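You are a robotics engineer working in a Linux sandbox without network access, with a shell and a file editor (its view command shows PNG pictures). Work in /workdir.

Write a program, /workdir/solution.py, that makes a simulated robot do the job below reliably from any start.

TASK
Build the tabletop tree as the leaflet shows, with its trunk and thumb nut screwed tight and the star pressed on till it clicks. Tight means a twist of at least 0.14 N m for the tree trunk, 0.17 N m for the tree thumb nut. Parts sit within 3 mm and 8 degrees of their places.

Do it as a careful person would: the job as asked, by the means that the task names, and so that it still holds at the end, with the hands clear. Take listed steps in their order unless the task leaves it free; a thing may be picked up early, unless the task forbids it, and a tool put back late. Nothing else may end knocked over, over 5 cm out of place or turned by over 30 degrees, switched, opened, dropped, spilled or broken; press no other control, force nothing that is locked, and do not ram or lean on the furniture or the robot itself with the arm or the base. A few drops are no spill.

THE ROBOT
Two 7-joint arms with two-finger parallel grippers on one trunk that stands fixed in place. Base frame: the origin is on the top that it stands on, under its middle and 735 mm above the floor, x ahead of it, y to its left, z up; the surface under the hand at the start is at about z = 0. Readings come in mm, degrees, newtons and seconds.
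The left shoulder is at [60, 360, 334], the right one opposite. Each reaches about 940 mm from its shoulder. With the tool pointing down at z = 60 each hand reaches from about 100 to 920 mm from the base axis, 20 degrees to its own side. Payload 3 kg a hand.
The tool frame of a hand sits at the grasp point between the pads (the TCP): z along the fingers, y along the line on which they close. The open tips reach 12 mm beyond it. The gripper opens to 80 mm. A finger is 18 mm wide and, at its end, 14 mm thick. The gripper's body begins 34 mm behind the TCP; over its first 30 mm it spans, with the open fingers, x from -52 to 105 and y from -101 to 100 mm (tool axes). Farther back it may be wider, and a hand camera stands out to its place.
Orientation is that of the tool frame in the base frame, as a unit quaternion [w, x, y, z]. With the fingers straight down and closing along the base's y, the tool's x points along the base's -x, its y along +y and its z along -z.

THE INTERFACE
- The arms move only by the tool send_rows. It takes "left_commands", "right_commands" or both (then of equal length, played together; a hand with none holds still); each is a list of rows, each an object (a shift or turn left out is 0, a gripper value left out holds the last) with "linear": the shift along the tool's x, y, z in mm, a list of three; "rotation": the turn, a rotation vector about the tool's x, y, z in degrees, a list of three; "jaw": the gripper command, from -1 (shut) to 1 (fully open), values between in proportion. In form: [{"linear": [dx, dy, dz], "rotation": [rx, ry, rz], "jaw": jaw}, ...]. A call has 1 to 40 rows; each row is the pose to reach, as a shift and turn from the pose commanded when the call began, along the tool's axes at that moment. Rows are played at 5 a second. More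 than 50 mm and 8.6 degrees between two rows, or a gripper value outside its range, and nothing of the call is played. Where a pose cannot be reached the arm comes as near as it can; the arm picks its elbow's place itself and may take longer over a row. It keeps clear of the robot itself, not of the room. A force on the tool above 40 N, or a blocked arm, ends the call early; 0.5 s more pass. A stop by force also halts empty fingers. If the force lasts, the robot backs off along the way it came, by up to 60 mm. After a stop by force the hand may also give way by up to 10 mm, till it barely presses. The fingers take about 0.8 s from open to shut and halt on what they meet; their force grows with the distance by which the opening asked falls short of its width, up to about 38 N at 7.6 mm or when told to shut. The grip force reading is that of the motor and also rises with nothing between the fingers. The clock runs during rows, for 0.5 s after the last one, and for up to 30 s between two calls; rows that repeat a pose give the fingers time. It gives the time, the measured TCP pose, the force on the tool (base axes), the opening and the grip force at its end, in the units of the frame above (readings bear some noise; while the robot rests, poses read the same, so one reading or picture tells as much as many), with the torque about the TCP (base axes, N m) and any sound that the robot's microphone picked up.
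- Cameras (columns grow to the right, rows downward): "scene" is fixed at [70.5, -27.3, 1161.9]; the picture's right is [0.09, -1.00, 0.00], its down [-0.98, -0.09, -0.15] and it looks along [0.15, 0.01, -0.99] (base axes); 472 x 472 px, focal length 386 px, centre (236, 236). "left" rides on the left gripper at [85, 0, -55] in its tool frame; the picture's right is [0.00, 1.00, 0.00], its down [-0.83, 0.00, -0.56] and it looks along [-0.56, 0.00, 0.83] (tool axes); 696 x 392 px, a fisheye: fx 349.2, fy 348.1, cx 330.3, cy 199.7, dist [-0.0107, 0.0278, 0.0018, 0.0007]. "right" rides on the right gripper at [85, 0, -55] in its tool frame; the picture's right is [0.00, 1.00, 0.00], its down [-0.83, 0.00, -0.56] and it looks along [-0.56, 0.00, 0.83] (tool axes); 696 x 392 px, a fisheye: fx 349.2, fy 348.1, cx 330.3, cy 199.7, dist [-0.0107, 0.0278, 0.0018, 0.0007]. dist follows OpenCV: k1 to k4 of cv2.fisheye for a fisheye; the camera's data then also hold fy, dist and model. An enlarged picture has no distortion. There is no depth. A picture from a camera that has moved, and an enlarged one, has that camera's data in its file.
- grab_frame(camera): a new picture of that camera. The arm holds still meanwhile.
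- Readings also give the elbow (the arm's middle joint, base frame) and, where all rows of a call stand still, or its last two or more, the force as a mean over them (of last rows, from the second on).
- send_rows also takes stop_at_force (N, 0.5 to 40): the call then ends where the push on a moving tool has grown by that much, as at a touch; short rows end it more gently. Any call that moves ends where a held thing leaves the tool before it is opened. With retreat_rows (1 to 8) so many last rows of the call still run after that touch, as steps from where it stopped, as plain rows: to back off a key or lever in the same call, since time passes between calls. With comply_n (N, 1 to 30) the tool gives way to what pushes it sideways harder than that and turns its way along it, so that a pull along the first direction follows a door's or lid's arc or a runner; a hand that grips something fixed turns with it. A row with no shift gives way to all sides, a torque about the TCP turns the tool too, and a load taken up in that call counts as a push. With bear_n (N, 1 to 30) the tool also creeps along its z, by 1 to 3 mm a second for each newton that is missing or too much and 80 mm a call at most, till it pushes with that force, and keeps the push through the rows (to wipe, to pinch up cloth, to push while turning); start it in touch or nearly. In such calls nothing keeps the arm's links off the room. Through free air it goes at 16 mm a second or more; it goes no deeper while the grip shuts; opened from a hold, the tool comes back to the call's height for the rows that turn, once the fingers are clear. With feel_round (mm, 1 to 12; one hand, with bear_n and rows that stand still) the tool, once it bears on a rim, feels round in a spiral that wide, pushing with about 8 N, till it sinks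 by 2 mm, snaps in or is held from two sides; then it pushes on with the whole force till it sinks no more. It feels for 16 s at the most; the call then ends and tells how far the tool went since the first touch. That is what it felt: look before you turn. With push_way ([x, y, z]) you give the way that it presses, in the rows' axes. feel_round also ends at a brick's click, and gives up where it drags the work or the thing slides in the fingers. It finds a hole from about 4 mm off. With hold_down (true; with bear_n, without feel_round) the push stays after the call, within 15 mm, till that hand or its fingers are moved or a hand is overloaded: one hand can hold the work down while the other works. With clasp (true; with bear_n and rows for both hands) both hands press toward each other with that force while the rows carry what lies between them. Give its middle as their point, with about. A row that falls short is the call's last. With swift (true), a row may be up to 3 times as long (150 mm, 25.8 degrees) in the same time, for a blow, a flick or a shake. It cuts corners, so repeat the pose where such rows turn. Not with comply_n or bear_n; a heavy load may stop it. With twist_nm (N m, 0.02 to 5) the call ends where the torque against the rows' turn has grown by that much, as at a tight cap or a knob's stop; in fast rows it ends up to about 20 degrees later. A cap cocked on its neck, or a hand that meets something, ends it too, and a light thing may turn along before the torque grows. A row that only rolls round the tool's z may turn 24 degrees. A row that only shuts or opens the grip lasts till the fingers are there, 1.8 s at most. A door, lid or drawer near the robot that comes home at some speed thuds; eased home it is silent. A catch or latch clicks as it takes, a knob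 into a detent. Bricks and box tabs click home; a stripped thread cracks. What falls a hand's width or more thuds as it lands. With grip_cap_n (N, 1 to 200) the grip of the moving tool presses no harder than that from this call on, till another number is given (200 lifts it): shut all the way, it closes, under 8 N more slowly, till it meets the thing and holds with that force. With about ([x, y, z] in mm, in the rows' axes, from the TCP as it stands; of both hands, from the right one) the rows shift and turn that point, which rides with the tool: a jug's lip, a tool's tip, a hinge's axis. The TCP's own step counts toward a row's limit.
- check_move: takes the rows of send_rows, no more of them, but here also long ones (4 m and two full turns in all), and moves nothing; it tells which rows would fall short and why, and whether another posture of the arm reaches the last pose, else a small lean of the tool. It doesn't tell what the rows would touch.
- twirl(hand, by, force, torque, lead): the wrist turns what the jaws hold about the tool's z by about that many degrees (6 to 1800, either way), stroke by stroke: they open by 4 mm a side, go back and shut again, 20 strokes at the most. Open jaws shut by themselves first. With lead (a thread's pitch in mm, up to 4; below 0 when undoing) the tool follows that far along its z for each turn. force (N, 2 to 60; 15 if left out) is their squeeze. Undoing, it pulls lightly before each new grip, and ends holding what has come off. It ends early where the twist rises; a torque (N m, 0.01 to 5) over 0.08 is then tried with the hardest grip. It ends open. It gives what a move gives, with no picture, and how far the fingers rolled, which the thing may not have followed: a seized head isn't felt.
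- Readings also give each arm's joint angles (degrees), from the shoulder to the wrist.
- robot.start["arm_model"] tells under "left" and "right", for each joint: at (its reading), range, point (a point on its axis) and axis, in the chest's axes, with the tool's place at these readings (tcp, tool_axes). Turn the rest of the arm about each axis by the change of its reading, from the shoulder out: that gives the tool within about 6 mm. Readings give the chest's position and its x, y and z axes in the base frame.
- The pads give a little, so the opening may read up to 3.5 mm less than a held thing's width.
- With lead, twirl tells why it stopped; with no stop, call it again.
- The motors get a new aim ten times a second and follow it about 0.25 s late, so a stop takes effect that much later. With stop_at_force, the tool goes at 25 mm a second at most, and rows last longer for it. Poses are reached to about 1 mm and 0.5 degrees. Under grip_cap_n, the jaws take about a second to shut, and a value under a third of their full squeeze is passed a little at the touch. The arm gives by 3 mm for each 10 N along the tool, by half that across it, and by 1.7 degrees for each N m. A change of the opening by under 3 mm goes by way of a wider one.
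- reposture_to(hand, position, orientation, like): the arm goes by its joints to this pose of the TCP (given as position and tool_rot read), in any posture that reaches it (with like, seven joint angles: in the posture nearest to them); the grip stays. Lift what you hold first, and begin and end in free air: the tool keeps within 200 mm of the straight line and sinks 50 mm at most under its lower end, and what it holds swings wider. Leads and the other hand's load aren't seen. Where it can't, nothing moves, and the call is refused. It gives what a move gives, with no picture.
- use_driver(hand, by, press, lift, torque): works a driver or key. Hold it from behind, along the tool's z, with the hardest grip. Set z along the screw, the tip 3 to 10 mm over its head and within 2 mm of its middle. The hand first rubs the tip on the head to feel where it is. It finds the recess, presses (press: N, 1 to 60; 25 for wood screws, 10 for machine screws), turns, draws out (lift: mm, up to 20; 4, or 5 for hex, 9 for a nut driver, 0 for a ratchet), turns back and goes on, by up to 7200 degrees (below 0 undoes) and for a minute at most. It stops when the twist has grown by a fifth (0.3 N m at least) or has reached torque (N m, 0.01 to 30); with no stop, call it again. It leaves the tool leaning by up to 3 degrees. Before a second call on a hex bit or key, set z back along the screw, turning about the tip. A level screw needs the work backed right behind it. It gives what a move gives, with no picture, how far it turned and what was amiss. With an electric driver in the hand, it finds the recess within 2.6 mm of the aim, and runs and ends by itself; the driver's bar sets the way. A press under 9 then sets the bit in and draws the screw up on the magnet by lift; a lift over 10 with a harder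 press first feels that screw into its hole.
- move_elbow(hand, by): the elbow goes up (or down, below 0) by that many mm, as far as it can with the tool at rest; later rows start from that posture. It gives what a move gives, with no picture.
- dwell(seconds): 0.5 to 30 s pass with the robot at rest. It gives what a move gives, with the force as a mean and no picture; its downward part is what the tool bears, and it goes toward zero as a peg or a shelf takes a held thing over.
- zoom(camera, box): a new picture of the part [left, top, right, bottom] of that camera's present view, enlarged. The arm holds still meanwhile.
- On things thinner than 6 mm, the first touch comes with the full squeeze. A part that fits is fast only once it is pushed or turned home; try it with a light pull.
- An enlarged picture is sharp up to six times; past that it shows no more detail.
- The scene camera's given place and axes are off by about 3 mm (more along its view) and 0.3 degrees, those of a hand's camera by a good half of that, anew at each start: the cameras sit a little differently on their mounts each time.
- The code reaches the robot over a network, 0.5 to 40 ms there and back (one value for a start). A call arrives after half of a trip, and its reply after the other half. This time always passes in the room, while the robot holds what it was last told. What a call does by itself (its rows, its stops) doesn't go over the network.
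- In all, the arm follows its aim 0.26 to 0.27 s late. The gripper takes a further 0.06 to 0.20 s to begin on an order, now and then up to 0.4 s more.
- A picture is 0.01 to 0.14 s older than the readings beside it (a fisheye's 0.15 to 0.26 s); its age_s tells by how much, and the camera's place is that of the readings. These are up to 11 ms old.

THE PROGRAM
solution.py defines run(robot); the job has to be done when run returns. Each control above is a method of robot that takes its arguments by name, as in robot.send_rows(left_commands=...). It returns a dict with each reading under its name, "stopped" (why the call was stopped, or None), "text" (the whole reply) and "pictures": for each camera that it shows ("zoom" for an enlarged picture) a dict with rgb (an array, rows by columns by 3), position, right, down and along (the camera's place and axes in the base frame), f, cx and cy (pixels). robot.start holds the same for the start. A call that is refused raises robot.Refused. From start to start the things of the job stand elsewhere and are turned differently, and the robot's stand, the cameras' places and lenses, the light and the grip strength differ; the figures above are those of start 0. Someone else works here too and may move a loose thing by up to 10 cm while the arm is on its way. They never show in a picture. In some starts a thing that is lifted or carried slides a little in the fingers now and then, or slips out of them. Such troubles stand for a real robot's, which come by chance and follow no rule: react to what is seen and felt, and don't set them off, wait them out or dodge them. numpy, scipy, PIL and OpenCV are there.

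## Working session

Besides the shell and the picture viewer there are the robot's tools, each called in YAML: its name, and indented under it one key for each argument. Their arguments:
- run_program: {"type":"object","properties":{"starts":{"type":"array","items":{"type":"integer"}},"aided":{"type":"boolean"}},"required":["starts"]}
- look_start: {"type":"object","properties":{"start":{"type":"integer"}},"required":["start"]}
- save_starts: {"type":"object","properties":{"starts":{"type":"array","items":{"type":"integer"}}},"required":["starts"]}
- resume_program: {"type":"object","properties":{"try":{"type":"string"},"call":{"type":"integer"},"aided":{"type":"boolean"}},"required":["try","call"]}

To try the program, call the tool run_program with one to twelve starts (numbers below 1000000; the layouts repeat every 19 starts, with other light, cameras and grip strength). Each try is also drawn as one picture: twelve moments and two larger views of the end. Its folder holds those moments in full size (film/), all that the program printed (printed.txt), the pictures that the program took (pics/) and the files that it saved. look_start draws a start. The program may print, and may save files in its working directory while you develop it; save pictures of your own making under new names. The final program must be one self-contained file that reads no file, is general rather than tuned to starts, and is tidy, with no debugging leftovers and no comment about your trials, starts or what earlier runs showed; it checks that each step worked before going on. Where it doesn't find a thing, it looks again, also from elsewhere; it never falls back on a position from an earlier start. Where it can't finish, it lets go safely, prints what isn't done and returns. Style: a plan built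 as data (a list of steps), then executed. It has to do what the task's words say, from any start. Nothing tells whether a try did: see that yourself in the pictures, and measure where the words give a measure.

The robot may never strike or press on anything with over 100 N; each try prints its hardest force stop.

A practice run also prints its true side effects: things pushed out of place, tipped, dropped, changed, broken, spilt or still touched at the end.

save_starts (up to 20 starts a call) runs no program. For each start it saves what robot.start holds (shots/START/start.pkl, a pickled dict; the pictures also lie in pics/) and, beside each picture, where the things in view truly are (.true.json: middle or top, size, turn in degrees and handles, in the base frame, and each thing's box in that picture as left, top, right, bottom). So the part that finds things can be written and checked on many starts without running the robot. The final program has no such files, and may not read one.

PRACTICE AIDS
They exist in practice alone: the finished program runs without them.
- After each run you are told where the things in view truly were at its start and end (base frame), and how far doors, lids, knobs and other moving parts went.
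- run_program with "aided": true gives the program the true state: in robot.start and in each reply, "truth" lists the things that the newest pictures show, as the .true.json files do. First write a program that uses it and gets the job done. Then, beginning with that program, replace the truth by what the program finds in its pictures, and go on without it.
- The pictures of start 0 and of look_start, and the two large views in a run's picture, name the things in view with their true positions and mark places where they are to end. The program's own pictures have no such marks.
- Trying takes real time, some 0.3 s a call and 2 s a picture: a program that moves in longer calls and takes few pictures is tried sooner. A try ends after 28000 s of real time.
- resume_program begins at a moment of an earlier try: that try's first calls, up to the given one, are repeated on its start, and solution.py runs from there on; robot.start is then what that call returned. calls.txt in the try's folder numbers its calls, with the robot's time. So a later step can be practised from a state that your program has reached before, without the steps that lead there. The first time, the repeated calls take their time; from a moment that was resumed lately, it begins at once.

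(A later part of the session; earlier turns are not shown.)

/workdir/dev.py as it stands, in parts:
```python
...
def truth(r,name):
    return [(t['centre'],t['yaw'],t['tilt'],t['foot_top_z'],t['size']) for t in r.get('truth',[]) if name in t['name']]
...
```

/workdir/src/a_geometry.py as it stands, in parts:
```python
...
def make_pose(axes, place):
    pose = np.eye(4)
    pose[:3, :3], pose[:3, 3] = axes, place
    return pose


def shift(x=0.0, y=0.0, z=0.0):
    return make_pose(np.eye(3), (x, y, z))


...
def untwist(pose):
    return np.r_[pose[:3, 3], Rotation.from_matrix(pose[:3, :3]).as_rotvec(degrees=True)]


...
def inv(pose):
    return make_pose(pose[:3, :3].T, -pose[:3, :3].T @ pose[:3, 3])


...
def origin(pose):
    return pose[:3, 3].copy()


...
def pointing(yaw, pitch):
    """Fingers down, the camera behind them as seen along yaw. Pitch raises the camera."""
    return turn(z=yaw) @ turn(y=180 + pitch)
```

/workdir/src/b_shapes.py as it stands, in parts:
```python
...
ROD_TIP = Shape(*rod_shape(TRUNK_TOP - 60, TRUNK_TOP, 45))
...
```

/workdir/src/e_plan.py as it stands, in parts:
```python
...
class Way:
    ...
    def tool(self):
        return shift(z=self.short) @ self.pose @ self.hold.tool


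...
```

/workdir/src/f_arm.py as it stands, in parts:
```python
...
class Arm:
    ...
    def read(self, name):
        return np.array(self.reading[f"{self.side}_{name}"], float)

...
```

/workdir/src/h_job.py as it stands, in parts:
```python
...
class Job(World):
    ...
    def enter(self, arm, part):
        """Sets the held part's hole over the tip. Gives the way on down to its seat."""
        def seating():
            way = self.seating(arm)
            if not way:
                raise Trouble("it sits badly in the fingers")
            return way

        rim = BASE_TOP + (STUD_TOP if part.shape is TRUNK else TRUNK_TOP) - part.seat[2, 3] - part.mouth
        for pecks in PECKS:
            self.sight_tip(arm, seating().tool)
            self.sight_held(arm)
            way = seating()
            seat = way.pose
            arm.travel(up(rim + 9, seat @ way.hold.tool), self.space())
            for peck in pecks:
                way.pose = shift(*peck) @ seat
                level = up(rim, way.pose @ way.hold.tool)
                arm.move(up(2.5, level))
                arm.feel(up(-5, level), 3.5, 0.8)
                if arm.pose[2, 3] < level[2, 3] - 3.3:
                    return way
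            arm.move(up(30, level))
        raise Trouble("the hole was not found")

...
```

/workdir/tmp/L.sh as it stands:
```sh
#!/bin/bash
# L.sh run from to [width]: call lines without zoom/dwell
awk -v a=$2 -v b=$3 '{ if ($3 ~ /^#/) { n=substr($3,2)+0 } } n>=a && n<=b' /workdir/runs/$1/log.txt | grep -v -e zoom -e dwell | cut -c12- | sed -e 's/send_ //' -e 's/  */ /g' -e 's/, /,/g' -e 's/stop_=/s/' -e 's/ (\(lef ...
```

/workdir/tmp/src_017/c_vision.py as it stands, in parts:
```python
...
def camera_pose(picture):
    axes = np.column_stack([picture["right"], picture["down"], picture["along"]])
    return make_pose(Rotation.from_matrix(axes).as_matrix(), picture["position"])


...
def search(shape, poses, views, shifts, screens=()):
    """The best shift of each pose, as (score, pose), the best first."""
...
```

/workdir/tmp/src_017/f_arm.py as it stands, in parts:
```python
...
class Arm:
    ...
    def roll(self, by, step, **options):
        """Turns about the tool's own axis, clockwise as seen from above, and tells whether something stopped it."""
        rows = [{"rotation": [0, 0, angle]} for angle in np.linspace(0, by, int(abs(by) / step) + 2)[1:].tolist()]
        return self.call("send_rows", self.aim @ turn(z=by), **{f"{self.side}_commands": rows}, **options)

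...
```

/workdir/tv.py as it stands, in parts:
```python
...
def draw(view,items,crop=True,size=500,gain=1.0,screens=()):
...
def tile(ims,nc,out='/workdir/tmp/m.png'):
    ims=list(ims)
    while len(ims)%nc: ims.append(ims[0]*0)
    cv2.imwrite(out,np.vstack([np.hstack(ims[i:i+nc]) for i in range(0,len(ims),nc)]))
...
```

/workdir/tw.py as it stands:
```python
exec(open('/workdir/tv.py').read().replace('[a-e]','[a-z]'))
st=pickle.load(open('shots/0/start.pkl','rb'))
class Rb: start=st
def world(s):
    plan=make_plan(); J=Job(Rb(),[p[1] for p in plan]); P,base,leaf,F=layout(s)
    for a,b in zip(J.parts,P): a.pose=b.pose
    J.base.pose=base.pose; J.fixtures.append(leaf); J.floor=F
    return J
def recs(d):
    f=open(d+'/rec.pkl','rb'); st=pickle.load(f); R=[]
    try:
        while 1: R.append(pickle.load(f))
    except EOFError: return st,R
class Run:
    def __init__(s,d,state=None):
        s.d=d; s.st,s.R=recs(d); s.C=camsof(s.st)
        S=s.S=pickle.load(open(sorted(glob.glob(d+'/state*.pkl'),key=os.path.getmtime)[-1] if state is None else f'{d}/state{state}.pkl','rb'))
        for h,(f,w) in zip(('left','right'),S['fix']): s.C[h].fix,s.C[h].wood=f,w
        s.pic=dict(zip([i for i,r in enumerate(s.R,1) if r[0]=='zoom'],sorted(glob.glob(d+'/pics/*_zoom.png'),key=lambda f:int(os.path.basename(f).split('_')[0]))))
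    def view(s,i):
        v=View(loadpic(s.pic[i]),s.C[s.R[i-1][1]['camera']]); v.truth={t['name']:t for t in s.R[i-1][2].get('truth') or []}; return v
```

```bash
cd /workdir && for s in 0 2 7 13 16 17 18; do echo "== $s"; grep -h calibrate runs/019_start$s/log.txt | cut -c12-120; grep -h -e sight_tip -e ' enter ' runs/019_start$s/log.txt | sed -e 's/\[cpu[^]]*\]//' -e 's/base.*agr/agr/' -e 's/yaw.*//' -e 's/hold.*peck/peck/'| cut -c12-100 | paste -sd' ' | sed -e 's/  */ /g' -e 's/sight_tip//g' -e 's/trunk err//g' | cut -c1-900; done; cat src/c_vision.py
```

```text
== 0
calibrate [cpu 0.4] left True [0.  0.5 2.7 0.  0.  0.2] 0.87
calibrate [cpu 0.4] right True [-0.5  1.9 -0.4  0.   0.  -0.2] 0.87
 agr [0.48, 0.39]  [ 36.4 -8.1 -45.6] enter right c0.0 peck [0. 0. 0.]  agr [0.31, 0.31]  [-0. -0.2 0.4]  agr [0.39, 0.38]  [-0.6 1. -0.5] enter right c9.7 peck [0. 0. 0.]  agr [0.47, 0.47]  [ 0.4 -0.4 -1.2] enter left c0.0 peck [0. 0. 0.]  agr [0.48, 0.48]  [-0.6 0.1 -1.1] enter right c0.2 peck [0. 0. 0.]
== 2
calibrate [cpu 0.3] left True [ 2.8  1.   1.6 -0.  -0.  -0.1] 0.9
calibrate [cpu 0.4] right True [ 0.6  1.2 -3.8 -0.   0.   0. ] 0.85
 agr [0.22, 0.22]  [ 37.2 2.9 -46.3] enter right c0.0 peck [0. 0. 0.]  agr [0.33, 0.55]  [ 0.1 -0.3 0.8]  agr [0.39, 0.38]  [1.6 0.2 0.5]  agr [0.4, 0.44]  [ 0.1 -0.6 0.2] enter left c9.8 peck [0. 0. 0.]  agr [0.45, 0.42]  [ 1.4 -0.3 0.1] enter right c0.1 peck [0. 0. 0.]  agr [0.56, 0.49]  [1.1 2. 0. ]  agr [0.53, 0.52]  [ 1. 2.1 -0.9] enter right c0.2 peck [-1. -1.7 0. ]  agr [0.5, 0.5]  [1.3 1.8 0.4] enter right c7.6 peck [-1.2 -0.9 0. ]  agr [0.49, 0.53]  [ 0.4 -0.5 -1. ] enter left c0.6 peck [-1.2 0.9 0. ]  agr [0.39, 0.38]  [-0.4 -0.3 -0.8] enter left c0.2 peck [1.5 0. 0. ]  agr [0.5, 0.39]  [1.2 2. 0.2] enter right c1.7 peck [-1.2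 -0.9 0. ]  agr [0.5, 0.54]  [ 0.6 -0.1 0.5] enter left c0.5 peck [0. 0. 0.]  agr [0.51, 0.51]  [0.6 2.1 0.5]  agr [0.48, 0.47]  [0.4 2.2 0.5] enter TROUBLE the hole was not found  agr [0.44, 0.44]  [0.3 2.3 0.5] enter right c0.6 peck [ 0.5 -1.4 0. ]
== 7
calibrate [cpu 0.4] left True [ 2.1 -0.3  2.4  0.  -0.  -0. ] 0.9
calibrate [cpu 0.4] right True [ 0.5 -1.3  0.4  0.   0.  -0. ] 0.88
 agr [0.19, 0.27]  [ 37.6 -10.3 -43.5] enter right c0.0 peck [0. 0. 0.]  agr [0.8, 0.35]  [-0.1 -0.6 0.4]  agr [0.44, 0.39]  [ 1.5 0.5 -0. ] enter right c9.7 peck [0. 0. 0.]  agr [0.53, 0.48]  [ 0.2 -0.1 -0.1] enter left c0.5 peck [0. 0. 0.]  agr [0.47, 0.47]  [ 2.2 1.3 -0.6]  agr [0.53, 0.38]  [ 2.4 1.2 -0.8] enter right c0.2 peck [-2. 0. 0.]  agr [0.53, 0.45]  [ 1. -0.1 0.5] enter right c7.6 peck [0. 0. 0.]  agr [0.5, 0.5]  [-0.3 -0.8 -0.1] enter left c0.0 peck [0. 0. 0.]
== 13
calibrate [cpu 0.4] left True [ 0.3 -0.   4.5 -0.  -0.   0.1] 0.89
calibrate [cpu 0.4] right True [-1.4  1.7 -1.2 -0.  -0.  -0.2] 0.89
 agr [0.35, 0.27]  [ 38.9 2.3 -43.9] enter right c0.0 peck [0. 0. 0.]  agr [0.46, 0.35]  [0.2 0.4 0.6]  agr [0.37, 0.43]  [0.2 0.3 0.3] enter left c9.7 peck [0. 0. 0.]  agr [0.52, 0.47]  [-1.3 0.3 -1.2] enter right c0.1 peck [0. 0. 0.]  agr [0.49, 0.54]  [ 0.3 -0.1 -1.1] enter left c0.2 peck [0. 0. 0.]  agr [0.57, 0.45]  [0.5 0.1 0.3] enter left c7.5 peck [0. 0. 0.]  agr [0.46, 0.31]  [-1.2 -0.2 -0.9] enter right c0.1 peck [0. 0. 0.]  agr [0.47, 0.51]  [-1.6 -0.9 -0.8] enter right c0.2 peck [0. 0. 0.]  agr [0.7, 0.65]  [-1.6 1. -0.9] enter right c4.5 peck [1.5 0. 0. ]
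== 16
calibrate [cpu 0.5] left True [ 1.1  1.1 -3.7 -0.   0.   0.1] 0.92
calibrate [cpu 0.4] right True [0.2 0.4 3.  0.  0.  0.1] 0.87
 agr [0.24, 0.28]  [ 35.7 -3.7 -46.6] enter right c0.0 peck [0. 0. 0.]  agr [0.41, 0.38]  [ 1. -0.7 -2.8]  agr [0.4, 0.42]  [ 0.6 -0.8 0.5] enter left c0.5 peck [0. 0. 0.]
== 17
calibrate [cpu 0.4] left True [-0.2  0.4  1.3  0.  -0.1 -0.1] 0.9
calibrate [cpu 0.4] right True [-1.   1.2 -1.  -0.   0.   0.1] 0.82
 agr [0.22, 0.13]  [ 39.8 3. -44.8] enter right c0.0 peck [ 0.5 -1.4 0. ]  agr [0.31, 0.25]  [ 0.6 -0.8 0.6] 
== 18
calibrate [cpu 0.4] left True [-0.4 -0.6 -0.7 -0.  -0.  -0.1] 0.89
calibrate [cpu 0.4] right True [ 2.1  2.  -0.2 -0.   0.  -0.1] 0.89
 agr [0.15, 0.14]  [ 38. -6. -42.2] enter right c0.0 peck [0. 0. 0.]  agr [0.65, 0.36]  [ 0.9 0.7 -2.7]  TROUBLE the left hand fell short
# ---------------------------------------------------------------- pictures

# Brightness counts for less than colour, as shadows have edges too.
CHANNELS = np.array([[0.33, 0.33, 0.33], [1.6, -1.6, 0], [0.6, 0.6, -1.2]], np.float32).T

# Colours by how much redder and bluer they are than the board, and whether they glare.
COLOURS = {
    "dark": lambda r, b, glare: (r + b < -0.33) & (b - r > 0.25),
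    "pale": lambda r, b, glare: (r + b < -0.33) & (b - r <= 0.25) & (r < -0.2),
    "green": lambda r, b, glare: (r + b < -0.33) & (r < -0.2),
    "gold": lambda r, b, glare: (b < -0.3) & (r > -0.18) | glare,
    "red": lambda r, b, glare: (r > 0.25) & (b > -0.05),
    "wood": lambda r, b, glare: (abs(r - 0.05) < 0.17) & (b > -0.3) & (b - r < 0.16),
    "board": lambda r, b, glare: np.hypot(r, b) < 0.09,
    "paper": lambda r, b, glare: np.hypot(r + 0.11, b - 0.16) < 0.08,
    "mat": lambda r, b, glare: np.hypot(r + 0.28, b - 0.11) < 0.11,
}


def tint(rgb):
    red, green, blue = cv2.split(cv2.log(rgb + 5))
    return red - green, blue - green


def camera_pose(picture):
    axes = np.column_stack([picture["right"], picture["down"], picture["along"]])
    return make_pose(Rotation.from_matrix(axes).as_matrix(), picture["position"])


class Camera:
    """A hand camera: its lens, its place on the tool with a correction, and how it sees the board's wood."""

    def __init__(self, picture, tool):
        self.lens = picture
        self.size = np.array(picture["rgb"].shape[1::-1])
        self.mount = inv(tool) @ camera_pose(picture)
        self.fix = np.eye(4)
        self.wood = np.zeros(2)

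    def pixels(self, local):
        """Where points in the camera's frame fall in its whole picture."""
        angle = np.arctan2(norm(local[..., :2]), local[..., 2])[..., None]
        bent = angle * np.polyval([*self.lens["dist"][::-1], 1], angle * angle)
        return unit(local[..., :2]) * bent * (self.lens["f"], self.lens["fy"]) + (self.lens["cx"], self.lens["cy"])


class Eye:
    """A hand camera at a pose of its tool, with the things that may hide others from it."""

    def __init__(self, camera, tool, screens):
        self.camera, self.tool, self.screens = camera, tool, list(screens)

    @property
    def pose(self):
        return self.tool @ self.camera.mount @ self.camera.fix

    def shows(self, local):
        pixels = self.camera.pixels(local)
        return ((pixels > 0) & (pixels < self.camera.size)).all(-1)

    def outline(self, shape, pose, screens=()):
        """The edge samples of a shape at a pose that show from here."""
        eye = origin(self.pose)
        edges = shape.outline(apply(inv(pose), eye))
        edges = edges[self.shows(apply(inv(self.pose) @ pose, edges[:, 0]))]
        for other in [*self.screens, *screens]:
            edges = edges[~other.hides(apply(pose, edges[:, 0]), eye, 0.7)]
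        return edges

    def share(self, shape, pose, screens=()):
        """How much of a shape's outline is neither hidden nor out of the picture."""
        return len(self.outline(shape, pose, screens)) / (len(shape.outline(apply(inv(pose), origin(self.pose)))) + 1)


class View(Eye):
    """An enlarged picture."""

    def __init__(self, picture, camera):
        super().__init__(camera, camera_pose(picture) @ inv(camera.mount), ())
        self.rgb = picture["rgb"].astype(np.float32)
        self.f, self.centre = picture["f"], np.array([picture["cx"], picture["cy"]])
        self.blurs, self.grains, self.masks = {}, {}, {}

    def project(self, local):
        return self.f * local[..., :2] / np.maximum(local[..., 2:], 1) + self.centre

    def shows(self, local):
        pixels = self.project(local)
        return ((pixels > 3) & (pixels < np.array(self.rgb.shape[1::-1]) - 4)).all(-1) & super().shows(local)

    def scale(self, point):
        """Pixels to the mm at a point."""
        return self.f / max(30, apply(inv(self.pose), point)[2])

    def blurred(self, width):
        level = max(0, round(2 * np.log2(width / 0.8)))
        if level not in self.blurs:
            self.blurs[level] = cv2.GaussianBlur(self.rgb, (0, 0), 0.8 * 2 ** (level / 2))
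        return self.blurs[level]

    def grain(self, scale):
        """How much the picture is shrunk to 1.5 pixels a mm, and its edges' doubled directions there."""
        shrink = 1.5 ** -max(0, round(np.log(scale / 1.5) / np.log(1.5)))
        if shrink not in self.grains:
            small = cv2.resize(self.rgb, None, fx=shrink, fy=shrink, interpolation=cv2.INTER_AREA)
            small = cv2.GaussianBlur(small, (0, 0), 0.9)
            level = small.mean(-1, keepdims=True) + 20
            dy, dx = (d @ CHANNELS / level for d in np.gradient(small, axis=(0, 1)))
            xx, yy, xy = (dx * dx).sum(-1), (dy * dy).sum(-1), (dx * dy).sum(-1)
            grain = np.dstack([xx - yy, 2 * xy]) / (xx + yy + 0.03 ** 2)[..., None]
            self.grains[shrink] = cv2.GaussianBlur(grain, (0, 0), 0.8)
        return shrink, self.grains[shrink]

    def mask(self, colour):
        """Where the picture has a colour."""
        if colour not in self.masks:
            rgb = self.blurred(1.1)
            red, blue = tint(rgb)
            glare = cv2.inRange(rgb, (235,) * 3, (256,) * 3) > 0
            self.masks[colour] = COLOURS[colour](red - self.camera.wood[0], blue - self.camera.wood[1], glare)
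        return self.masks[colour]

    def matches(self, colour, points):
        """Which points of the room show in this view with a colour."""
        local = apply(inv(self.pose), points)
        x, y = np.moveaxis(self.project(local).round().astype(int), -1, 0)
        match = self.mask(colour)[y.clip(0, self.rgb.shape[0] - 1), x.clip(0, self.rgb.shape[1] - 1)]
        match[match] = self.shows(local[match])
        return match

    def trace(self, edges, local):
        """The pixels of edge samples, and the directions across the edges there."""
        pixels = self.project(apply(local, edges[:, 0]))
        along = unit(self.project(apply(local, edges[:, 0] + 0.1 * edges[:, 1])) - pixels)
        return pixels, along[:, ::-1] * (-1, 1)


def nearest_edges(view, pixels, across, reach, dark):
    """For each sample the offset in pixels to the likeliest edge within reach, and its strength."""
    blur = max(0.8, reach / 6)
    steps = np.linspace(-1.25, 1.25, 21) * reach
    along = across[:, ::-1] * (1, -1)
    colours = 0
    for aside in (-2 * blur, 0, 2 * blur):
        spots = (pixels + aside * along)[:, None] + steps[:, None] * across[:, None]
        colours = colours + cv2.remap(view.blurred(blur), spots.astype(np.float32), None, cv2.INTER_CUBIC,
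                                      borderMode=cv2.BORDER_REPLICATE) / 3
    pace = steps[1] - steps[0]
    rise = (colours[:, 2:] - colours[:, :-2]) @ CHANNELS / (2 * pace)
    slope = np.maximum(rise[..., 0], 0) if dark else norm(rise)
    before, here, after = slope[:, :-2], slope[:, 1:-1], slope[:, 2:]
    offset = steps[2:-2] + pace * np.clip(0.5 * (before - after) / (before - 2 * here + after - 1e-9), -0.5, 0.5)
    contrast = here * 2.5 * np.hypot(blur, 1) / (colours[:, 2:-2].mean(-1) + 20)
    strength = contrast ** 2 / (contrast ** 2 + 0.12 ** 2) * ((here >= before) & (here >= after))
    best = np.argmax(strength * np.sqrt(contrast) * np.exp(-1.5 * (offset / reach) ** 2), 1)
    rows = np.arange(len(pixels))
    return offset[rows, best], strength[rows, best]


def adjust(shape, views, locate, spread, reaches, screens=()):
    """Fits the numbers x so that the shape at locate(x, view) lies on the edges in the views.

    spread is how far each number may be from zero, reaches how far edges are sought in each round.
    """
    spread = np.array(spread, float)
    x = np.zeros(len(spread))
    for reach in reaches:
        slopes, misses, weights, widths = [], [], [], []
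        for view in views:
            pose, back = locate(x, view), inv(view.pose)
            edges = view.outline(shape, pose, screens)
            if len(edges) < 5:
                continue
            pixels, across = view.trace(edges, back @ pose)
            span = max(3.0, reach * view.scale(apply(pose, edges[:, 0].mean(0))))
            miss, strength = nearest_edges(view, pixels, across, span, shape.dark)
            moved = [view.project(apply(back @ locate(x + 0.01 * step, view), edges[:, 0])) for step in np.eye(len(x))]
            slopes.append(((np.array(moved) - pixels) * across).sum(-1).T / 0.01)
            misses.append(miss)
            weights.append(strength)
            widths.append(np.full(len(miss), span))
        if not slopes:
            break
        slopes, misses, weights, widths = (np.concatenate(v) for v in (slopes, misses, weights, widths))
        change = np.zeros(len(x))
        for tolerance in (0.8, 0.5, 0.3, 0.2, 0.2):
            trust = weights / (1 + ((misses - slopes @ change) / (tolerance * widths)) ** 2) ** 2 / (0.5 * widths) ** 2
            normal = (slopes.T * trust) @ slopes + np.diag(spread ** -2)
            change = np.linalg.solve(normal, slopes.T @ (trust * misses) - x / spread ** 2)
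        x = x + change
    return x


def agreement(shape, pose, views, screens=()):
    """The share of a shape's visible outline that lies on edges in the views."""
    hits = []
    for view in views:
        edges = view.outline(shape, pose, screens)
        if len(edges):
            slack = max(1.3, 0.5 * view.scale(apply(pose, edges[:, 0].mean(0))))
            miss, strength = nearest_edges(view, *view.trace(edges, inv(view.pose) @ pose), 2.5 * slack, shape.dark)
            hits.extend(strength * np.exp(-0.5 * (miss / slack) ** 2))
    return np.sum(hits) / (len(hits) + 5)


def fit(shape, pose, views, spread, reach=2.5, screens=(), frame=None):
    """The pose near the given one that suits the views best. spread is along and about the frame's axes."""
    frame = shift(*apply(pose, shape.middle)) if frame is None else frame
    rest = inv(frame) @ pose

    def locate(x, view=None):
        return frame @ twist(x) @ rest

    return locate(adjust(shape, views, locate, spread, np.geomspace(reach, 0.9, 5), screens))


def grid(*reaches, step=1.5):
    """Shifts along x, y and z, each up to its reach."""
    return box(*(np.arange(-(reach // step), reach // step + 1) * step for reach in reaches))


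def sweep(shape, pose, view, shifts, screens=()):
    """A quick measure of agreement for each of many shifts of a pose."""
    edges = view.outline(shape, pose, screens)
    if len(edges) < 12:
        return np.zeros(len(shifts))
    edges = edges[np.linspace(0, len(edges) - 1, min(len(edges), 70)).astype(int)]
    back = inv(view.pose)
    across = view.trace(edges, back @ pose)[1]
    doubled = np.c_[across[:, 0] ** 2 - across[:, 1] ** 2, 2 * across.prod(1)].astype(np.float32)
    shrink, grain = view.grain(view.scale(apply(pose, edges[:, 0].mean(0))))
    x, y, z = (np.add.outer(a, b) for a, b in zip((back[:3, :3] @ shifts.T).astype(np.float32),
                                                  apply(back @ pose, edges[:, 0]).T.astype(np.float32)))
    zoom, centre = np.float32(view.f * shrink) / z, ((view.centre + 0.5) * shrink - 0.5).astype(np.float32)
    seen = cv2.remap(grain, x * zoom + centre[0], y * zoom + centre[1], cv2.INTER_NEAREST)
    return seen.reshape(len(shifts), -1) @ doubled.ravel() / (len(edges) + 5)


def search(shape, poses, views, shifts, screens=()):
    """The best shift of each pose, as (score, pose), the best first."""
    found = []
    for pose in poses:
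        scores = sum(sweep(shape, pose, view, shifts, screens) for view in views) / len(views)
        found.append((scores.max(), shift(*shifts[scores.argmax()]) @ pose))
    return sorted(found, key=lambda item: -item[0])
```

```bash
cd /workdir && cat tv.py; tmp/L.sh 019_start2 615 640 150; grep -n zoom runs/019_start2/log.txt | awk -F'#' '{split($2,a," "); if (a[1]>615 && a[1]<690) print a[1]}' | paste -sd' '
```

```text
import sys,glob,json,pickle,time,os
exec(''.join(open(f).read() for f in sorted(glob.glob('/workdir/src/[a-e]_*.py'))))
np.set_printoptions(precision=2,suppress=True,linewidth=160)
def cams(s):
    st=pickle.load(open(f'/workdir/shots/{s%19}/start.pkl','rb'))
    return {h:Camera(st['pictures'][h],make_pose(np.array(st['arm_model'][h]['tool_axes']).T,st[h+'_position'])) for h in ('left','right')}
def loadpic(f):
    d=json.load(open(f[:-4]+'.json')); d={k:np.array(v) if isinstance(v,list) else v for k,v in d.items()}; d['rgb']=cv2.imread(f)[:,:,::-1]; return d
def draw(view,items,crop=True,size=500,gain=1.0,screens=()):
    im=np.clip(view.rgb*gain,0,255).astype(np.uint8)[:,:,::-1].copy(); P=[]
    for sh,p in items:
        e=view.outline(sh,p,screens)
        if len(e): P.append(view.trace(e,inv(view.pose)@p)[0])
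    P=np.vstack(P) if P else np.array([[0,0],[695,695.]])
    c=(P.min(0)+P.max(0))/2; r=(P.max(0)-P.min(0)).max()*0.58+6
    if not crop: c=np.array([348,348.]); r=348
    k=size/(2*r); M=np.array([[k,0,-k*(c[0]-r)],[0,k,-k*(c[1]-r)]])
    im=cv2.warpAffine(im,M,(size,size),flags=cv2.INTER_CUBIC)
    for q in P@M[:,:2].T+M[:,2]: cv2.circle(im,tuple((q*16).round().astype(int).tolist()),12,(255,0,255),-1,cv2.LINE_AA,4)
    return im
def tile(ims,nc,out='/workdir/tmp/m.png'):
    ims=list(ims)
    while len(ims)%nc: ims.append(ims[0]*0)
    cv2.imwrite(out,np.vstack([np.hstack(ims[i:i+nc]) for i in range(0,len(ims),nc)]))
def camsof(st): return {h:Camera(st['pictures'][h],make_pose(np.array(st['arm_model'][h]['tool_axes']).T,st[h+'_position'])) for h in ('left','right')}
def sharp(sh,P,V,slack=0.25):
    hits=[]
    for v in V:
        e=v.outline(sh,P)
        if not len(e): continue
        k=v.scale(apply(P,e[:,0].mean(0))); miss,st=nearest_edges(v,*v.trace(e,inv(v.pose)@P),max(3,k*1.0),sh.dark)
        hits.extend(st*np.exp(-.5*(miss/k/slack)**2))
    return np.mean(hits)
class Fake(Shape):
    def __init__(s,e): s.edges=np.vstack(e); s.planes=[]; s.dark=False; s.barrels=(); s.middle=np.zeros(3)
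def load15(s):
    recs,st=pickle.load(open(f'/workdir/runs/015_start{s}/recs.pkl','rb')); C=camsof(st)
    for h in C:
        V=[View(r['pic'],C[h]) for r in recs if r['tag']=='finger' and r['hand']==h][:2]
        x=adjust(OPEN_PADS,V,lambda x,v: v.pose@inv(twist(x))@inv(v.pose)@v.tool,[2,2,2,.1,.1,.3],[4,3,2,1,.6,.4,.3]); C[h].fix=twist(x)
    return lambda tag,h:[View(r['pic'],C[h]) for r in recs if r['tag']==tag and r['hand']==h]

LEN=dict(longest=190,long=155,short=120,shortest=85)
def truepose(t):
    c=np.array(t['centre'],float); n=t['name']
    h={'collar':10,'bough':13,'bead':7,'trunk':98.5,'nut':5,'star':28}.get(n.split()[-1],0)
    return shift(*c)@turn(z=t['yaw'])@shift(z=-h)
def kit():
    U,SIDE,FLIP=np.eye(4),turn(x=90),turn(x=180)
    K=[Thing(BASE,None,'base','wood',resting(BASE,U)),Thing(TRUNK,None,'tree trunk','wood',resting(TRUNK,U,turn(x=93.5))),Thing(COLLAR,None,'tree collar','red',resting(COLLAR,U,FLIP,SIDE)),Thing(NUT,None,'tree thumb nut','gold',resting(NUT,U,SIDE)),Thing(STAR,None,'tree star','gold',[shift(z=8)]+resting(STAR,SIDE))]
    K+=[Thing(BEAD,None,'wooden bead','wood',resting(BEAD,U,SIDE)) for i in range(3)]
    for n,l in LEN.items():
        for c in ('dark','pale'):
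            sh=bough_shape(l,c=='dark'); K.append(Thing(sh,None,f'{n} {c} bough',c,resting(sh,U,SIDE,FLIP)))
    return K
def parts():
    P=[trunk(),round_part('collar','red',COLLAR,26,165)]
    for i,(n,l) in enumerate(LEN.items()):
        P+=[bough(n,'dark',l,52+40*i),bough(n,'pale',l,52+40*i)]
        if i<3: P.append(round_part('bead','wood',BEAD,78+40*i,105-40*i))
    return P+[round_part('nut','gold',NUT,198),star()]
def layout(s):
    T={}
    for c in ('scene','left','right'):
        for t in json.load(open(f'/workdir/shots/{s}/pics/000_{c}.true.json'))['things']: T[(t['name'],tuple(t['centre']))]=t
    T=list(T.values()); P=parts()
    tr=[t for t in T if t['name']=='tree trunk']; sr=[t for t in T if t['name']=='tree star']
    B=np.array(tr[0]['centre'][:2])-(120,-130) if tr else np.array(sr[0]['centre'][:2])+(150,180)
    for p in P:
        m=[t for t in T if t['name'].replace('tree ','').replace('wooden ','').replace('thumb ','')==p.name]
        if m: T.remove(m[0]); p.pose=truepose(m[0]); p.true=m[0]
    base=Thing(BASE,shift(*B,9)); leaf=Thing(LEAFLET,shift(B[0]+168,B[1],9))
    F=Floor.__new__(Floor); F.heights=np.full(Floor.CELLS,9); F.high=np.array([900,B[1]+695])
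    for p in P:
        if p.pose is not None and p.true['foot_top_z'][0]<5: F.heights[norm(F.points(0)[...,:2]-p.middle[:2])<60]=0
    return P,base,leaf,F
find_on_rod [cpu 2.0] True short dark bough [412.5 44.4 156.5] y89.9 err [-0.5 -0.6 0.5] yaw -0.1 tilt 0.2/0 miss [-0.5 1. -0.5 -0.1 0.1 -0.1] like [0
carry_out [cpu 12.0] True
STEP 9 short pale bough (after call 615)
improve [cpu 0.4] short pale bough: take right c2.7 hold[33.6 0. 16.9 0. 15. 0. ] w14 at[ 400.7 -225.5 9. ] short0 / put None
 #616 l n2 p[497.7,14.7,259.5] F[0.9,0.6,-0.2] Tz0.01 gap23.7 j-40 
 #617 l n5 p[498.5,16.5,399.6] F[0.1,1.0,0.1] Tz-0.03 gap23.7 j-45 
 #618 repos l n0 p[329.8,400.2,699.9] F[0.4,0.7,1.0] Tz0.01 gap23.7 j-4 
 #619 r n1 p[330.1,-400.1,699.2] F[-0.2,0.5,0.2] Tz0.00 gap80.1 j-5 
 #620 r n16 p[359.6,-192.6,93.3] F[0.2,-0.1,0.7] Tz0.00 gap80.1 j-34 
 #623 r n3 p[441.5,-190.9,96.4] F[-0.5,0.0,0.0] Tz0.02 gap80.1 j-40 
sight [cpu 1.7] short pale bough [ 402.4 -224.3 22.3] y89.9 err [1.4 0.7 0.3] yaw -0.1 tilt 0.0/0 like [0.86,0.86,0.86]
 #626 r n5 p[401.5,-190.9,71.5] F[0.3,-1.1,-0.3] Tz0.00 gap28.4 j-33 
 #627 r n7 s4 p[401.4,-190.1,44.1] F[0.2,0.0,0.7] Tz0.04 gap28.4 j-29 
 #628 r n9 s3 p[403.3,-190.3,25.8] F[-0.3,0.4,0.3] Tz-0.01 gap28.4 j-26 
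 #629 r n1 p[403.2,-190.3,25.8] F[-0.1,-0.3,0.2] Tz-0.01 gap13.7 j-26 
 #630 r n3 p[401.7,-192.1,45.2] F[-0.3,0.7,-0.7] Tz0.06 gap13.7 j-29 
take [cpu 3.0] short pale bough
 #631 r n21 p[379.5,-14.7,202.4] F[-0.6,0.4,-0.4] Tz-0.03 gap13.7 j-112 
 #634 r n10 p[378.4,82.7,208.3] F[-0.8,-0.3,-1.5] Tz0.02 gap13.6 j-104 
sight_tip [cpu 2.9] base [413.6 47.1 23. ] y0.0 err [ 0.6 2.1 -4. ] yaw -76.0 tilt 0.0/0 tyaw -104.0 agr [0.51,0.51] trunk err [0.6 2.1 0.5] yaw 82.0 
sight_held [cpu 0.2] change [-0.8 -0. 0. 0. 0.4 -0.1] err [-0.8 -0.1 0.2] yaw 0.3 tilt 0.3/0 agr [0.86,0.7]
 #638 r n8 p[379.7,46.3,244.9] F[0.3,-0.5,0.4] Tz-0.01 gap13.6 j-111 
 #639 r n2 p[379.6,46.7,239.2] F[-0.5,-0.1,0.0] Tz-0.01 gap13.7 j-110 
 #640 r n10 s3.5 p[378.4,47.6,235.8] F[-0.4,0.6,0.7] Tz-0.02 gap13.7 j-110 ST 9: FORCE
622 625 633 636 637 656 659 660
```

```bash
cd /workdir && cat > tmp/t1.py <<'E'
exec(open('tw.py').read())
R=Run('runs/019_start2',9)
ims=[]
for i in (633,636,656,659):
    v=R.view(i); t=v.truth['tree trunk']; print(i,t['centre'],t['tilt'],origin(v.pose), R.R[i-1][1]['box'])
    ims.append(draw(v,[(ROD_TIP,shift(413,45,35))],size=450))
for i in (637,660):
    v=R.view(i); ims.append(draw(v,[],size=450,crop=False))
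print([ (i,r[1]) for i,r in enumerate(R.R[:30],1) if r[0]=='zoom'])
tile(ims,3)
E
python3 tmp/t1.py
```

```text
633 [413.0, 45.0, 134.0] 0 [448.21 -14.78 280.75] [0, 137, 205, 343]
636 [413.0, 45.0, 134.0] 0 [446.39  83.73 287.55] [384, 129, 587, 333]
656 [413.0, 45.0, 134.0] 0 [446.59 105.61 284.65] [440, 124, 654, 339]
659 [413.0, 45.0, 134.0] 0 [446.49   8.31 285.95] [52, 129, 262, 339]
[(6, {'camera': 'left', 'box': [110, 262, 240, 392]}), (7, {'camera': 'left', 'box': [430, 262, 560, 392]}), (8, {'camera': 'left', 'box': [70, 0, 335, 280]}), (9, {'camera': 'left', 'box': [325, 0, 590, 280]}), (12, {'camera': 'left', 'box': [70, 0, 335, 280]}), (13, {'camera': 'left', 'box': [325, 0, 590, 280]}), (17, {'camera': 'right', 'box': [110, 262, 240, 392]}), (18, {'camera': 'right', 'box': [430, 262, 560, 392]}), (19, {'camera': 'right', 'box': [70, 0, 335, 280]}), (20, {'camera': 'right', 'box': [325, 0, 590, 280]}), (23, {'camera': 'right', 'box': [70, 0, 335, 280]}), (24, {'camera': 'right', 'box': [325, 0, 590, 280]}), (28, {'camera': 'right', 'box': [34, 26, 328, 320]})]
```

View /workdir/tmp/m.png

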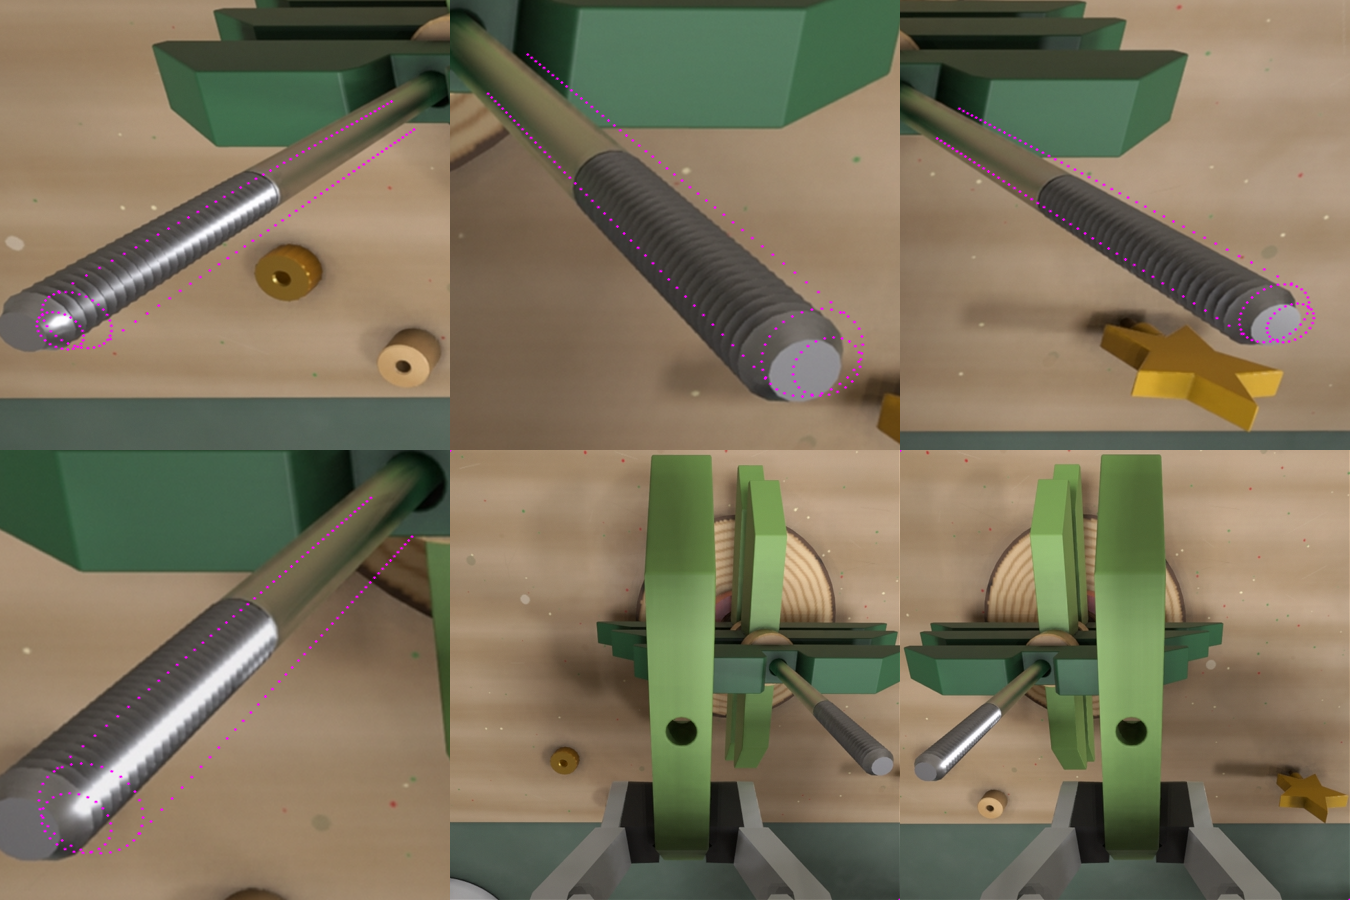

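```bash
cd /workdir && tmp/L.sh 019_start2 638 745 100 | grep -v ' n2 p' | sed -e 's/Tz.*j-1..//' | cut -c1-70 | paste - - | head -50; python3 - <<'E'
exec(open('/workdir/tw.py').read())
R=Run('runs/019_start2',9)
for i in (633,636,637,656,659,660):
    v=R.view(i); print(i,v.truth['short pale bough']['centre'],v.truth['short pale bough']['yaw'],v.truth['base']['centre'] if 'base' in v.truth else None, origin(v.tool), untwist(v.tool@inv(pointing(0,0)))[3:], R.R[i-1][2].get('right_position'))
print(v.truth['tree trunk'])
E
```

```text
 #638 r n8 p[379.7,46.3,244.9] F[0.3,-0.5,0.4]  	 #640 r n10 s3.5 p[378.4,47.6,235.8] F[-0.4,0.6,0.7]  ST 9: FORCE
 #642 r n10 s3.5 p[378.7,48.4,235.7] F[-0.4,0.5,0.9]  ST 9: FORCE	 #644 r n10 s3.5 p[380.0,48.2,235.6] F[-0.8,0.2,0.8]  ST 9: FORCE
 #646 r n10 s3.5 p[379.0,48.7,235.6] F[-0.6,-0.2,0.9]  ST 7: FORCE	 #648 r n10 s3.5 p[377.4,48.2,235.6] F[-0.2,0.2,0.2]  ST 6: FORCE
 #650 r n9 s3.5 p[377.3,46.2,234.7] F[-0.2,-0.7,0.5]  ST 9: FORCE	 #652 r n10 s3.5 p[378.9,46.1,235.0] F[-0.4,-0.5,0.5]  ST 10: FORCE
 #654 r n8 p[378.5,105.1,205.8] F[-0.4,0.0,-0.2]  	 #657 r n10 p[378.5,7.8,206.6] F[1.0,0.1,0.0]  
sight_tip [cpu 2.7] base [413.4 47.2 23. ] y0.0 err [ 0.4 2.2 -4. ] ya	sight_held [cpu 0.2] change [-0. -0. 0. -0. 0. 0.] err [-0.6 -0.1 -0.4
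 #661 r n8 p[378.8,47.2,245.8] F[0.6,0.4,-0.5]  	 #663 r n10 s3.5 p[378.3,47.9,235.7] F[0.1,-0.5,0.6]  ST 7: FORCE
 #665 r n9 s3.5 p[380.4,47.1,235.5] F[-0.1,0.6,1.1]  ST 6: FORCE	 #667 r n10 s3.5 p[379.4,48.6,235.7] F[-0.8,0.4,1.0]  ST 7: FORCE
 #669 r n10 s3.5 p[378.1,49.4,235.7] F[-0.5,0.2,0.9]  ST 9: FORCE	 #671 r n10 s3.5 p[376.5,48.4,235.4] F[-0.3,-1.1,0.4]  ST 7: FORCE
 #673 r n10 s3.5 p[378.2,46.0,235.1] F[-0.1,-1.4,2.3]  ST 9: FORCE	 #675 r n10 s3.5 p[379.4,46.5,235.4] F[-0.7,-1.1,0.2]  ST 7: FORCE
 #677 r n9 s3.5 p[382.8,48.0,235.7] F[-0.1,1.3,1.7]  ST 8: FORCE	 #679 r n10 s3.5 p[381.6,48.5,235.4] F[-0.6,0.4,1.0]  ST 8: FORCE
 #681 r n10 s3.5 p[379.4,50.3,235.5] F[0.4,-0.4,0.7]  ST 7: FORCE	 #683 r n10 s3.5 p[377.3,51.2,235.7] F[0.3,-0.1,0.3]  ST 9: FORCE
 #685 r n10 s3.5 p[376.4,50.2,235.7] F[-0.8,-0.5,0.8]  ST 9: FORCE	 #687 r n9 s3.5 p[375.5,48.0,235.7] F[-0.4,0.9,0.8]  ST 8: FORCE
 #689 r n10 s3.5 p[375.2,45.9,235.3] F[-0.7,-0.7,0.9]  ST 8: FORCE	 #691 r n11 s3.5 p[377.8,43.3,235.7] F[-0.5,-0.4,0.9]  ST 8: FORCE
 #693 r n9 s3.5 p[379.6,44.4,235.4] F[-0.4,-0.5,0.8]  ST 8: FORCE	 #695 r n10 s3.5 p[381.7,44.6,235.5] F[-0.5,-0.4,1.3]  ST 6: FORCE
enter TROUBLE the hole was not found	PRINT short pale bough: the hole was not found
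 #698 r n4 p[380.4,45.2,401.1] F[0.4,-0.2,-0.9]  	 #699 repos r n0 p[329.9,-400.0,699.8] F[0.0,-0.4,0.0] Tz-0.01 gap13.6
 #700 l n11 p[546.0,228.8,433.1] F[1.1,-0.4,0.6] Tz0.02 gap79.9 j13 	 #704 l n7 p[301.8,235.2,433.3] F[0.0,-0.2,0.4] Tz0.00 gap79.9 j16 
 #708 repos l n0 p[329.6,400.6,699.9] F[-0.3,0.3,1.1] Tz0.01 gap79.9 j	 #709 r n10 p[545.9,-234.5,433.2] F[-0.1,-0.6,-0.5] Tz0.01 gap13.6 j13
 #713 r n7 p[305.5,-232.2,436.8] F[0.0,0.0,1.5] Tz-0.01 gap13.7 j16 	look_for [cpu 6.2] base [413. 46. 23.] | short pale bough None | bead 
 #717 r n19 p[375.1,-39.4,265.0] F[-0.2,-0.2,0.4] Tz0.00 gap13.7 j-86 	 #718 r n8 p[375.3,8.3,208.4] F[-0.1,-0.9,0.1]  
 #721 r n10 p[381.0,106.7,204.6] F[0.5,0.2,-0.8]  	sight_tip [cpu 2.9] base [413.3 47.3 23. ] y0.0 err [ 0.3 2.3 -4. ] ya
sight_held [cpu 0.2] change [-0. -0. 0.1 -0. -0. 0. ] err [-0.2 -0.3 0	 #725 r n8 p[378.8,45.8,245.9] F[0.2,-0.5,-0.3]  
 #727 r n10 s3.5 p[377.5,48.0,235.7] F[0.0,0.1,0.6]  ST 8: FORCE	 #729 r n10 s3.5 p[378.2,48.5,235.6] F[-0.3,-0.4,-0.5]  ST 7: FORCE
 #731 r n10 s3.5 p[380.0,47.9,235.6] F[-0.7,0.0,0.6]  ST 7: FORCE	 #733 r n10 s3.5 p[378.0,47.8,235.3] F[-0.8,-0.3,0.1]  ST 7: FORCE
 #735 r n10 s3.5 p[377.7,48.4,235.8] F[-0.9,0.3,0.6]  ST 8: FORCE	 #737 r n9 s3.5 p[377.0,46.8,235.4] F[-0.7,0.7,1.2]  ST 7: FORCE
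 #739 r n10 s3.5 p[378.7,45.7,230.9] F[-0.5,0.6,0.0]  	enter [cpu 4.5] right c0.6 hold[34.8 -0. 16.1 -0. 15.4 0. ] w14 at[413
 #740 r n11 s8 p[378.9,46.1,207.6] F[-1.5,-0.8,0.6]  ST 7: FORCE	 #741 r n7 s8 p[378.9,46.2,205.9] F[-1.3,0.7,-0.4]  ST 3: FORCE
 #742 r n6 s8 p[379.8,45.4,205.1] F[0.3,-0.4,-1.7]  ST 2: FORCE	 #743 r n6 s8 p[379.5,45.6,203.9] F[0.7,0.0,-2.1]  ST 3: FORCE
 #744 r n6 s8 p[379.4,46.1,202.9] F[0.4,0.3,-0.2]  ST 3: FORCE	 #745 r n6 s8 p[379.7,46.3,202.4] F[1.6,-0.6,0.3]  ST 3: FORCE
633 [415.0, -15.0, 199.0] 0.0 None [380.21 -13.17 202.55] [-23.32   0.1  178.4 ] None
636 [414.0, 83.0, 205.0] 0.0 None [378.85  84.82 208.95] [  23.82   -0.19 -178.16] None
637 [414.0, 83.0, 205.0] 0.0 None [378.84  84.8  208.85] [  23.82   -0.19 -178.16] None
656 [414.0, 105.0, 203.0] 0.0 None [379.   107.34 206.09] [-23.79  -0.04 178.33] None
659 [414.0, 8.0, 204.0] 0.0 None [378.9   10.01 207.4 ] [-23.78  -0.03 178.35] None
660 [414.0, 8.0, 204.0] 0.0 None [378.9    9.91 207.4 ] [-23.78  -0.02 178.34] None
{'name': 'tree trunk', 'centre': [413.0, 45.0, 134.0], 'size': [28.0, 28.0, 197.0], 'yaw': -82.0, 'tilt': 0, 'foot_top_z': [35.0, 232.0]}
```

```bash
cd /workdir && cat > tmp/t2.py <<'E'
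exec(open('/workdir/tw.py').read())
def rd(r,h): return make_pose(Rotation.from_quat(np.roll(np.array(r[h+'_tool_rot'],float),-1)).as_matrix(),r[h+'_position'])
NOM=shift(85,0,-55)@make_pose(np.column_stack([(0,1,0),(-np.cos(np.radians(34)),0,-np.sin(np.radians(34))),(-np.sin(np.radians(34)),0,np.cos(np.radians(34)))]),(0,0,0))
for s in (0,2,7,13,16,17,18):
    R=Run(f'runs/019_start{s}')
    for h in ('left','right'):
        m0=inv(rd(R.st,h))@camera_pose(R.st['pictures'][h])
        D=[]
        for i,f in R.pic.items():
            if R.R[i-1][1]['camera']!=h: continue
            j=i-1
            while h+'_position' not in R.R[j][2]: j-=1
            d=json.load(open(f[:-4]+'.json'))
            D.append(untwist(inv(NOM)@inv(rd(R.R[j][2],h))@camera_pose(d)))
        D=np.array(D)
        print(s,h,'start',untwist(inv(NOM)@m0),'later',D.mean(0),D.std(0),len(D))
print({k:v for k,v in R.R[5][2].items() if k!='truth'})
E
python3 tmp/t2.py
```

```text
0 left start [-0.1   0.39 -0.22 -0.33  0.02  0.04] later [ 0.12  0.39 -0.41 -0.25  0.04  0.05] [0.18 0.18 0.25 0.09 0.05 0.06] 17
0 right start [-0.1  -0.8  -0.06 -0.33  0.01  0.03] later [ 0.39 -0.16  0.39 -0.21 -0.07 -0.  ] [0.37 0.53 0.33 0.1  0.07 0.06] 25
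2 left start [-0.1   0.36 -0.72 -0.2  -0.01  0.05] later [-0.11  0.27 -0.63 -0.22 -0.02  0.01] [0.24 0.41 0.36 0.04 0.05 0.03] 52
2 right start [ 1.   -0.14  0.75 -0.23 -0.02  0.03] later [-0.2   0.    0.61 -0.23  0.01  0.03] [0.83 0.49 0.35 0.04 0.05 0.04] 70
7 left start [-0.1   0.36 -0.72 -0.34  0.03 -0.  ] later [-0.24  0.16 -0.54 -0.28  0.09  0.02] [0.18 0.41 0.22 0.1  0.04 0.04] 26
7 right start [ 0.4   0.41  1.   -0.33  0.03 -0.  ] later [-0.39 -0.    0.35 -0.22 -0.05 -0.03] [0.56 0.53 0.45 0.1  0.07 0.07] 41
13 left start [ 0.1   0.83 -0.52 -0.24  0.06  0.  ] later [ 0.14  0.11 -0.81 -0.2   0.02 -0.01] [0.21 0.4  0.12 0.06 0.06 0.04] 33
13 right start [-0.2  -1.22 -0.34 -0.25  0.05 -0.  ] later [ 0.44 -0.64  0.34 -0.26  0.02 -0.03] [0.68 0.4  0.42 0.06 0.07 0.04] 43
16 left start [-0.5   0.28 -0.41 -0.23 -0.06 -0.04] later [ 0.06  0.33 -0.54 -0.28  0.   -0.02] [0.26 0.23 0.14 0.04 0.07 0.03] 15
16 right start [ 0.7  -0.92  0.11 -0.23 -0.04 -0.05] later [ 0.95 -0.62  0.39 -0.22 -0.09 -0.03] [0.17 0.45 0.11 0.09 0.06 0.05] 11
17 left start [-0.4   0.53 -0.61 -0.21 -0.04  0.03] later [-0.17  0.33 -0.69 -0.22 -0.07  0.06] [0.17 0.11 0.21 0.05 0.01 0.01] 8
17 right start [ 0.7  -1.47 -0.15 -0.22 -0.06  0.05] later [ 0.81 -0.52  0.35 -0.21 -0.06 -0.01] [0.27 0.48 0.28 0.05 0.03 0.07] 11
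18 left start [-0.3   0.64 -0.41 -0.27 -0.09  0.07] later [-0.09  0.39 -0.78 -0.25 -0.02  0.03] [0.09 0.12 0.1  0.06 0.04 0.05] 12
18 right start [ 0.3  -1.08 -0.01 -0.25 -0.09  0.06] later [ 0.37 -0.77  0.23 -0.24 -0.05  0.05] [0.31 0.26 0.15 0.03 0.06 0.05] 15
{'stopped': None, 'text': '3.56 times; it has an f, cx and cy of its own', '3.56 times; it has an f, cx and cy of its own': ''}
```

```bash
cd /workdir && cat > tmp/t3.py <<'E'
exec(open('/workdir/tmp/t2.py').read().split('for s in')[0])
import re
rows=[]
for d in sorted(glob.glob('runs/01[789]_start*')):
    try: R=Run(d)
    except Exception as e: continue
    zs=[]
    for l in open(d+'/log.txt'):
        m=re.search(r'#(\d+) zoom',l)
        if m: zs.append(int(m.group(1)))
        m=re.search(r'sight_tip \[.*trunk err \[([^\]]*)\]',l) or re.search(r' sight \[.* err \[([^\]]*)\]',l)
        if m:
            e=np.array(m.group(1).split(),float)
            if abs(e).max()>6: continue
            D=[];N=[]
            for i in zs[-2:]:
                h=R.R[i-1][1]['camera']; j=i-1
                while h+'_position' not in R.R[j][2]: j-=1
                m0=inv(rd(R.st,h))@camera_pose(R.st['pictures'][h])
                cp=camera_pose(json.load(open(R.pic[i][:-4]+'.json')))
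                D.append(origin(cp@inv(m0))-origin(rd(R.R[j][2],h)))
                N.append(origin(cp)-origin(rd(R.R[j][2],h)@NOM))
            rows.append(np.r_[e,np.mean(D,0),np.mean(N,0),'tip' in l,h=='right'])
A=np.array(rows); print(len(A))
for tip in (0,1):
    B=A[A[:,9]==tip]
    print('tip' if tip else 'part',len(B),'now',np.sqrt((B[:,:3]**2).mean(0)),'reading',np.sqrt(((B[:,:3]-B[:,3:6])**2).mean(0)),'camera nominal',np.sqrt(((B[:,:3]-B[:,3:6]+B[:,6:9])**2).mean(0)), 'means',(B[:,:3]-B[:,3:6]).mean(0))
E
python3 tmp/t3.py
```

```text
100
part 54 now [0.82 0.71 0.33] reading [0.42 0.38 0.3 ] camera nominal [0.69 0.55 0.72] means [0.19 0.05 0.19]
tip 46 now [1.4  1.37 0.84] reading [1.04 1.1  0.81] camera nominal [1.29 1.21 1.04] means [-0.05 -0.14 -0.13]
```

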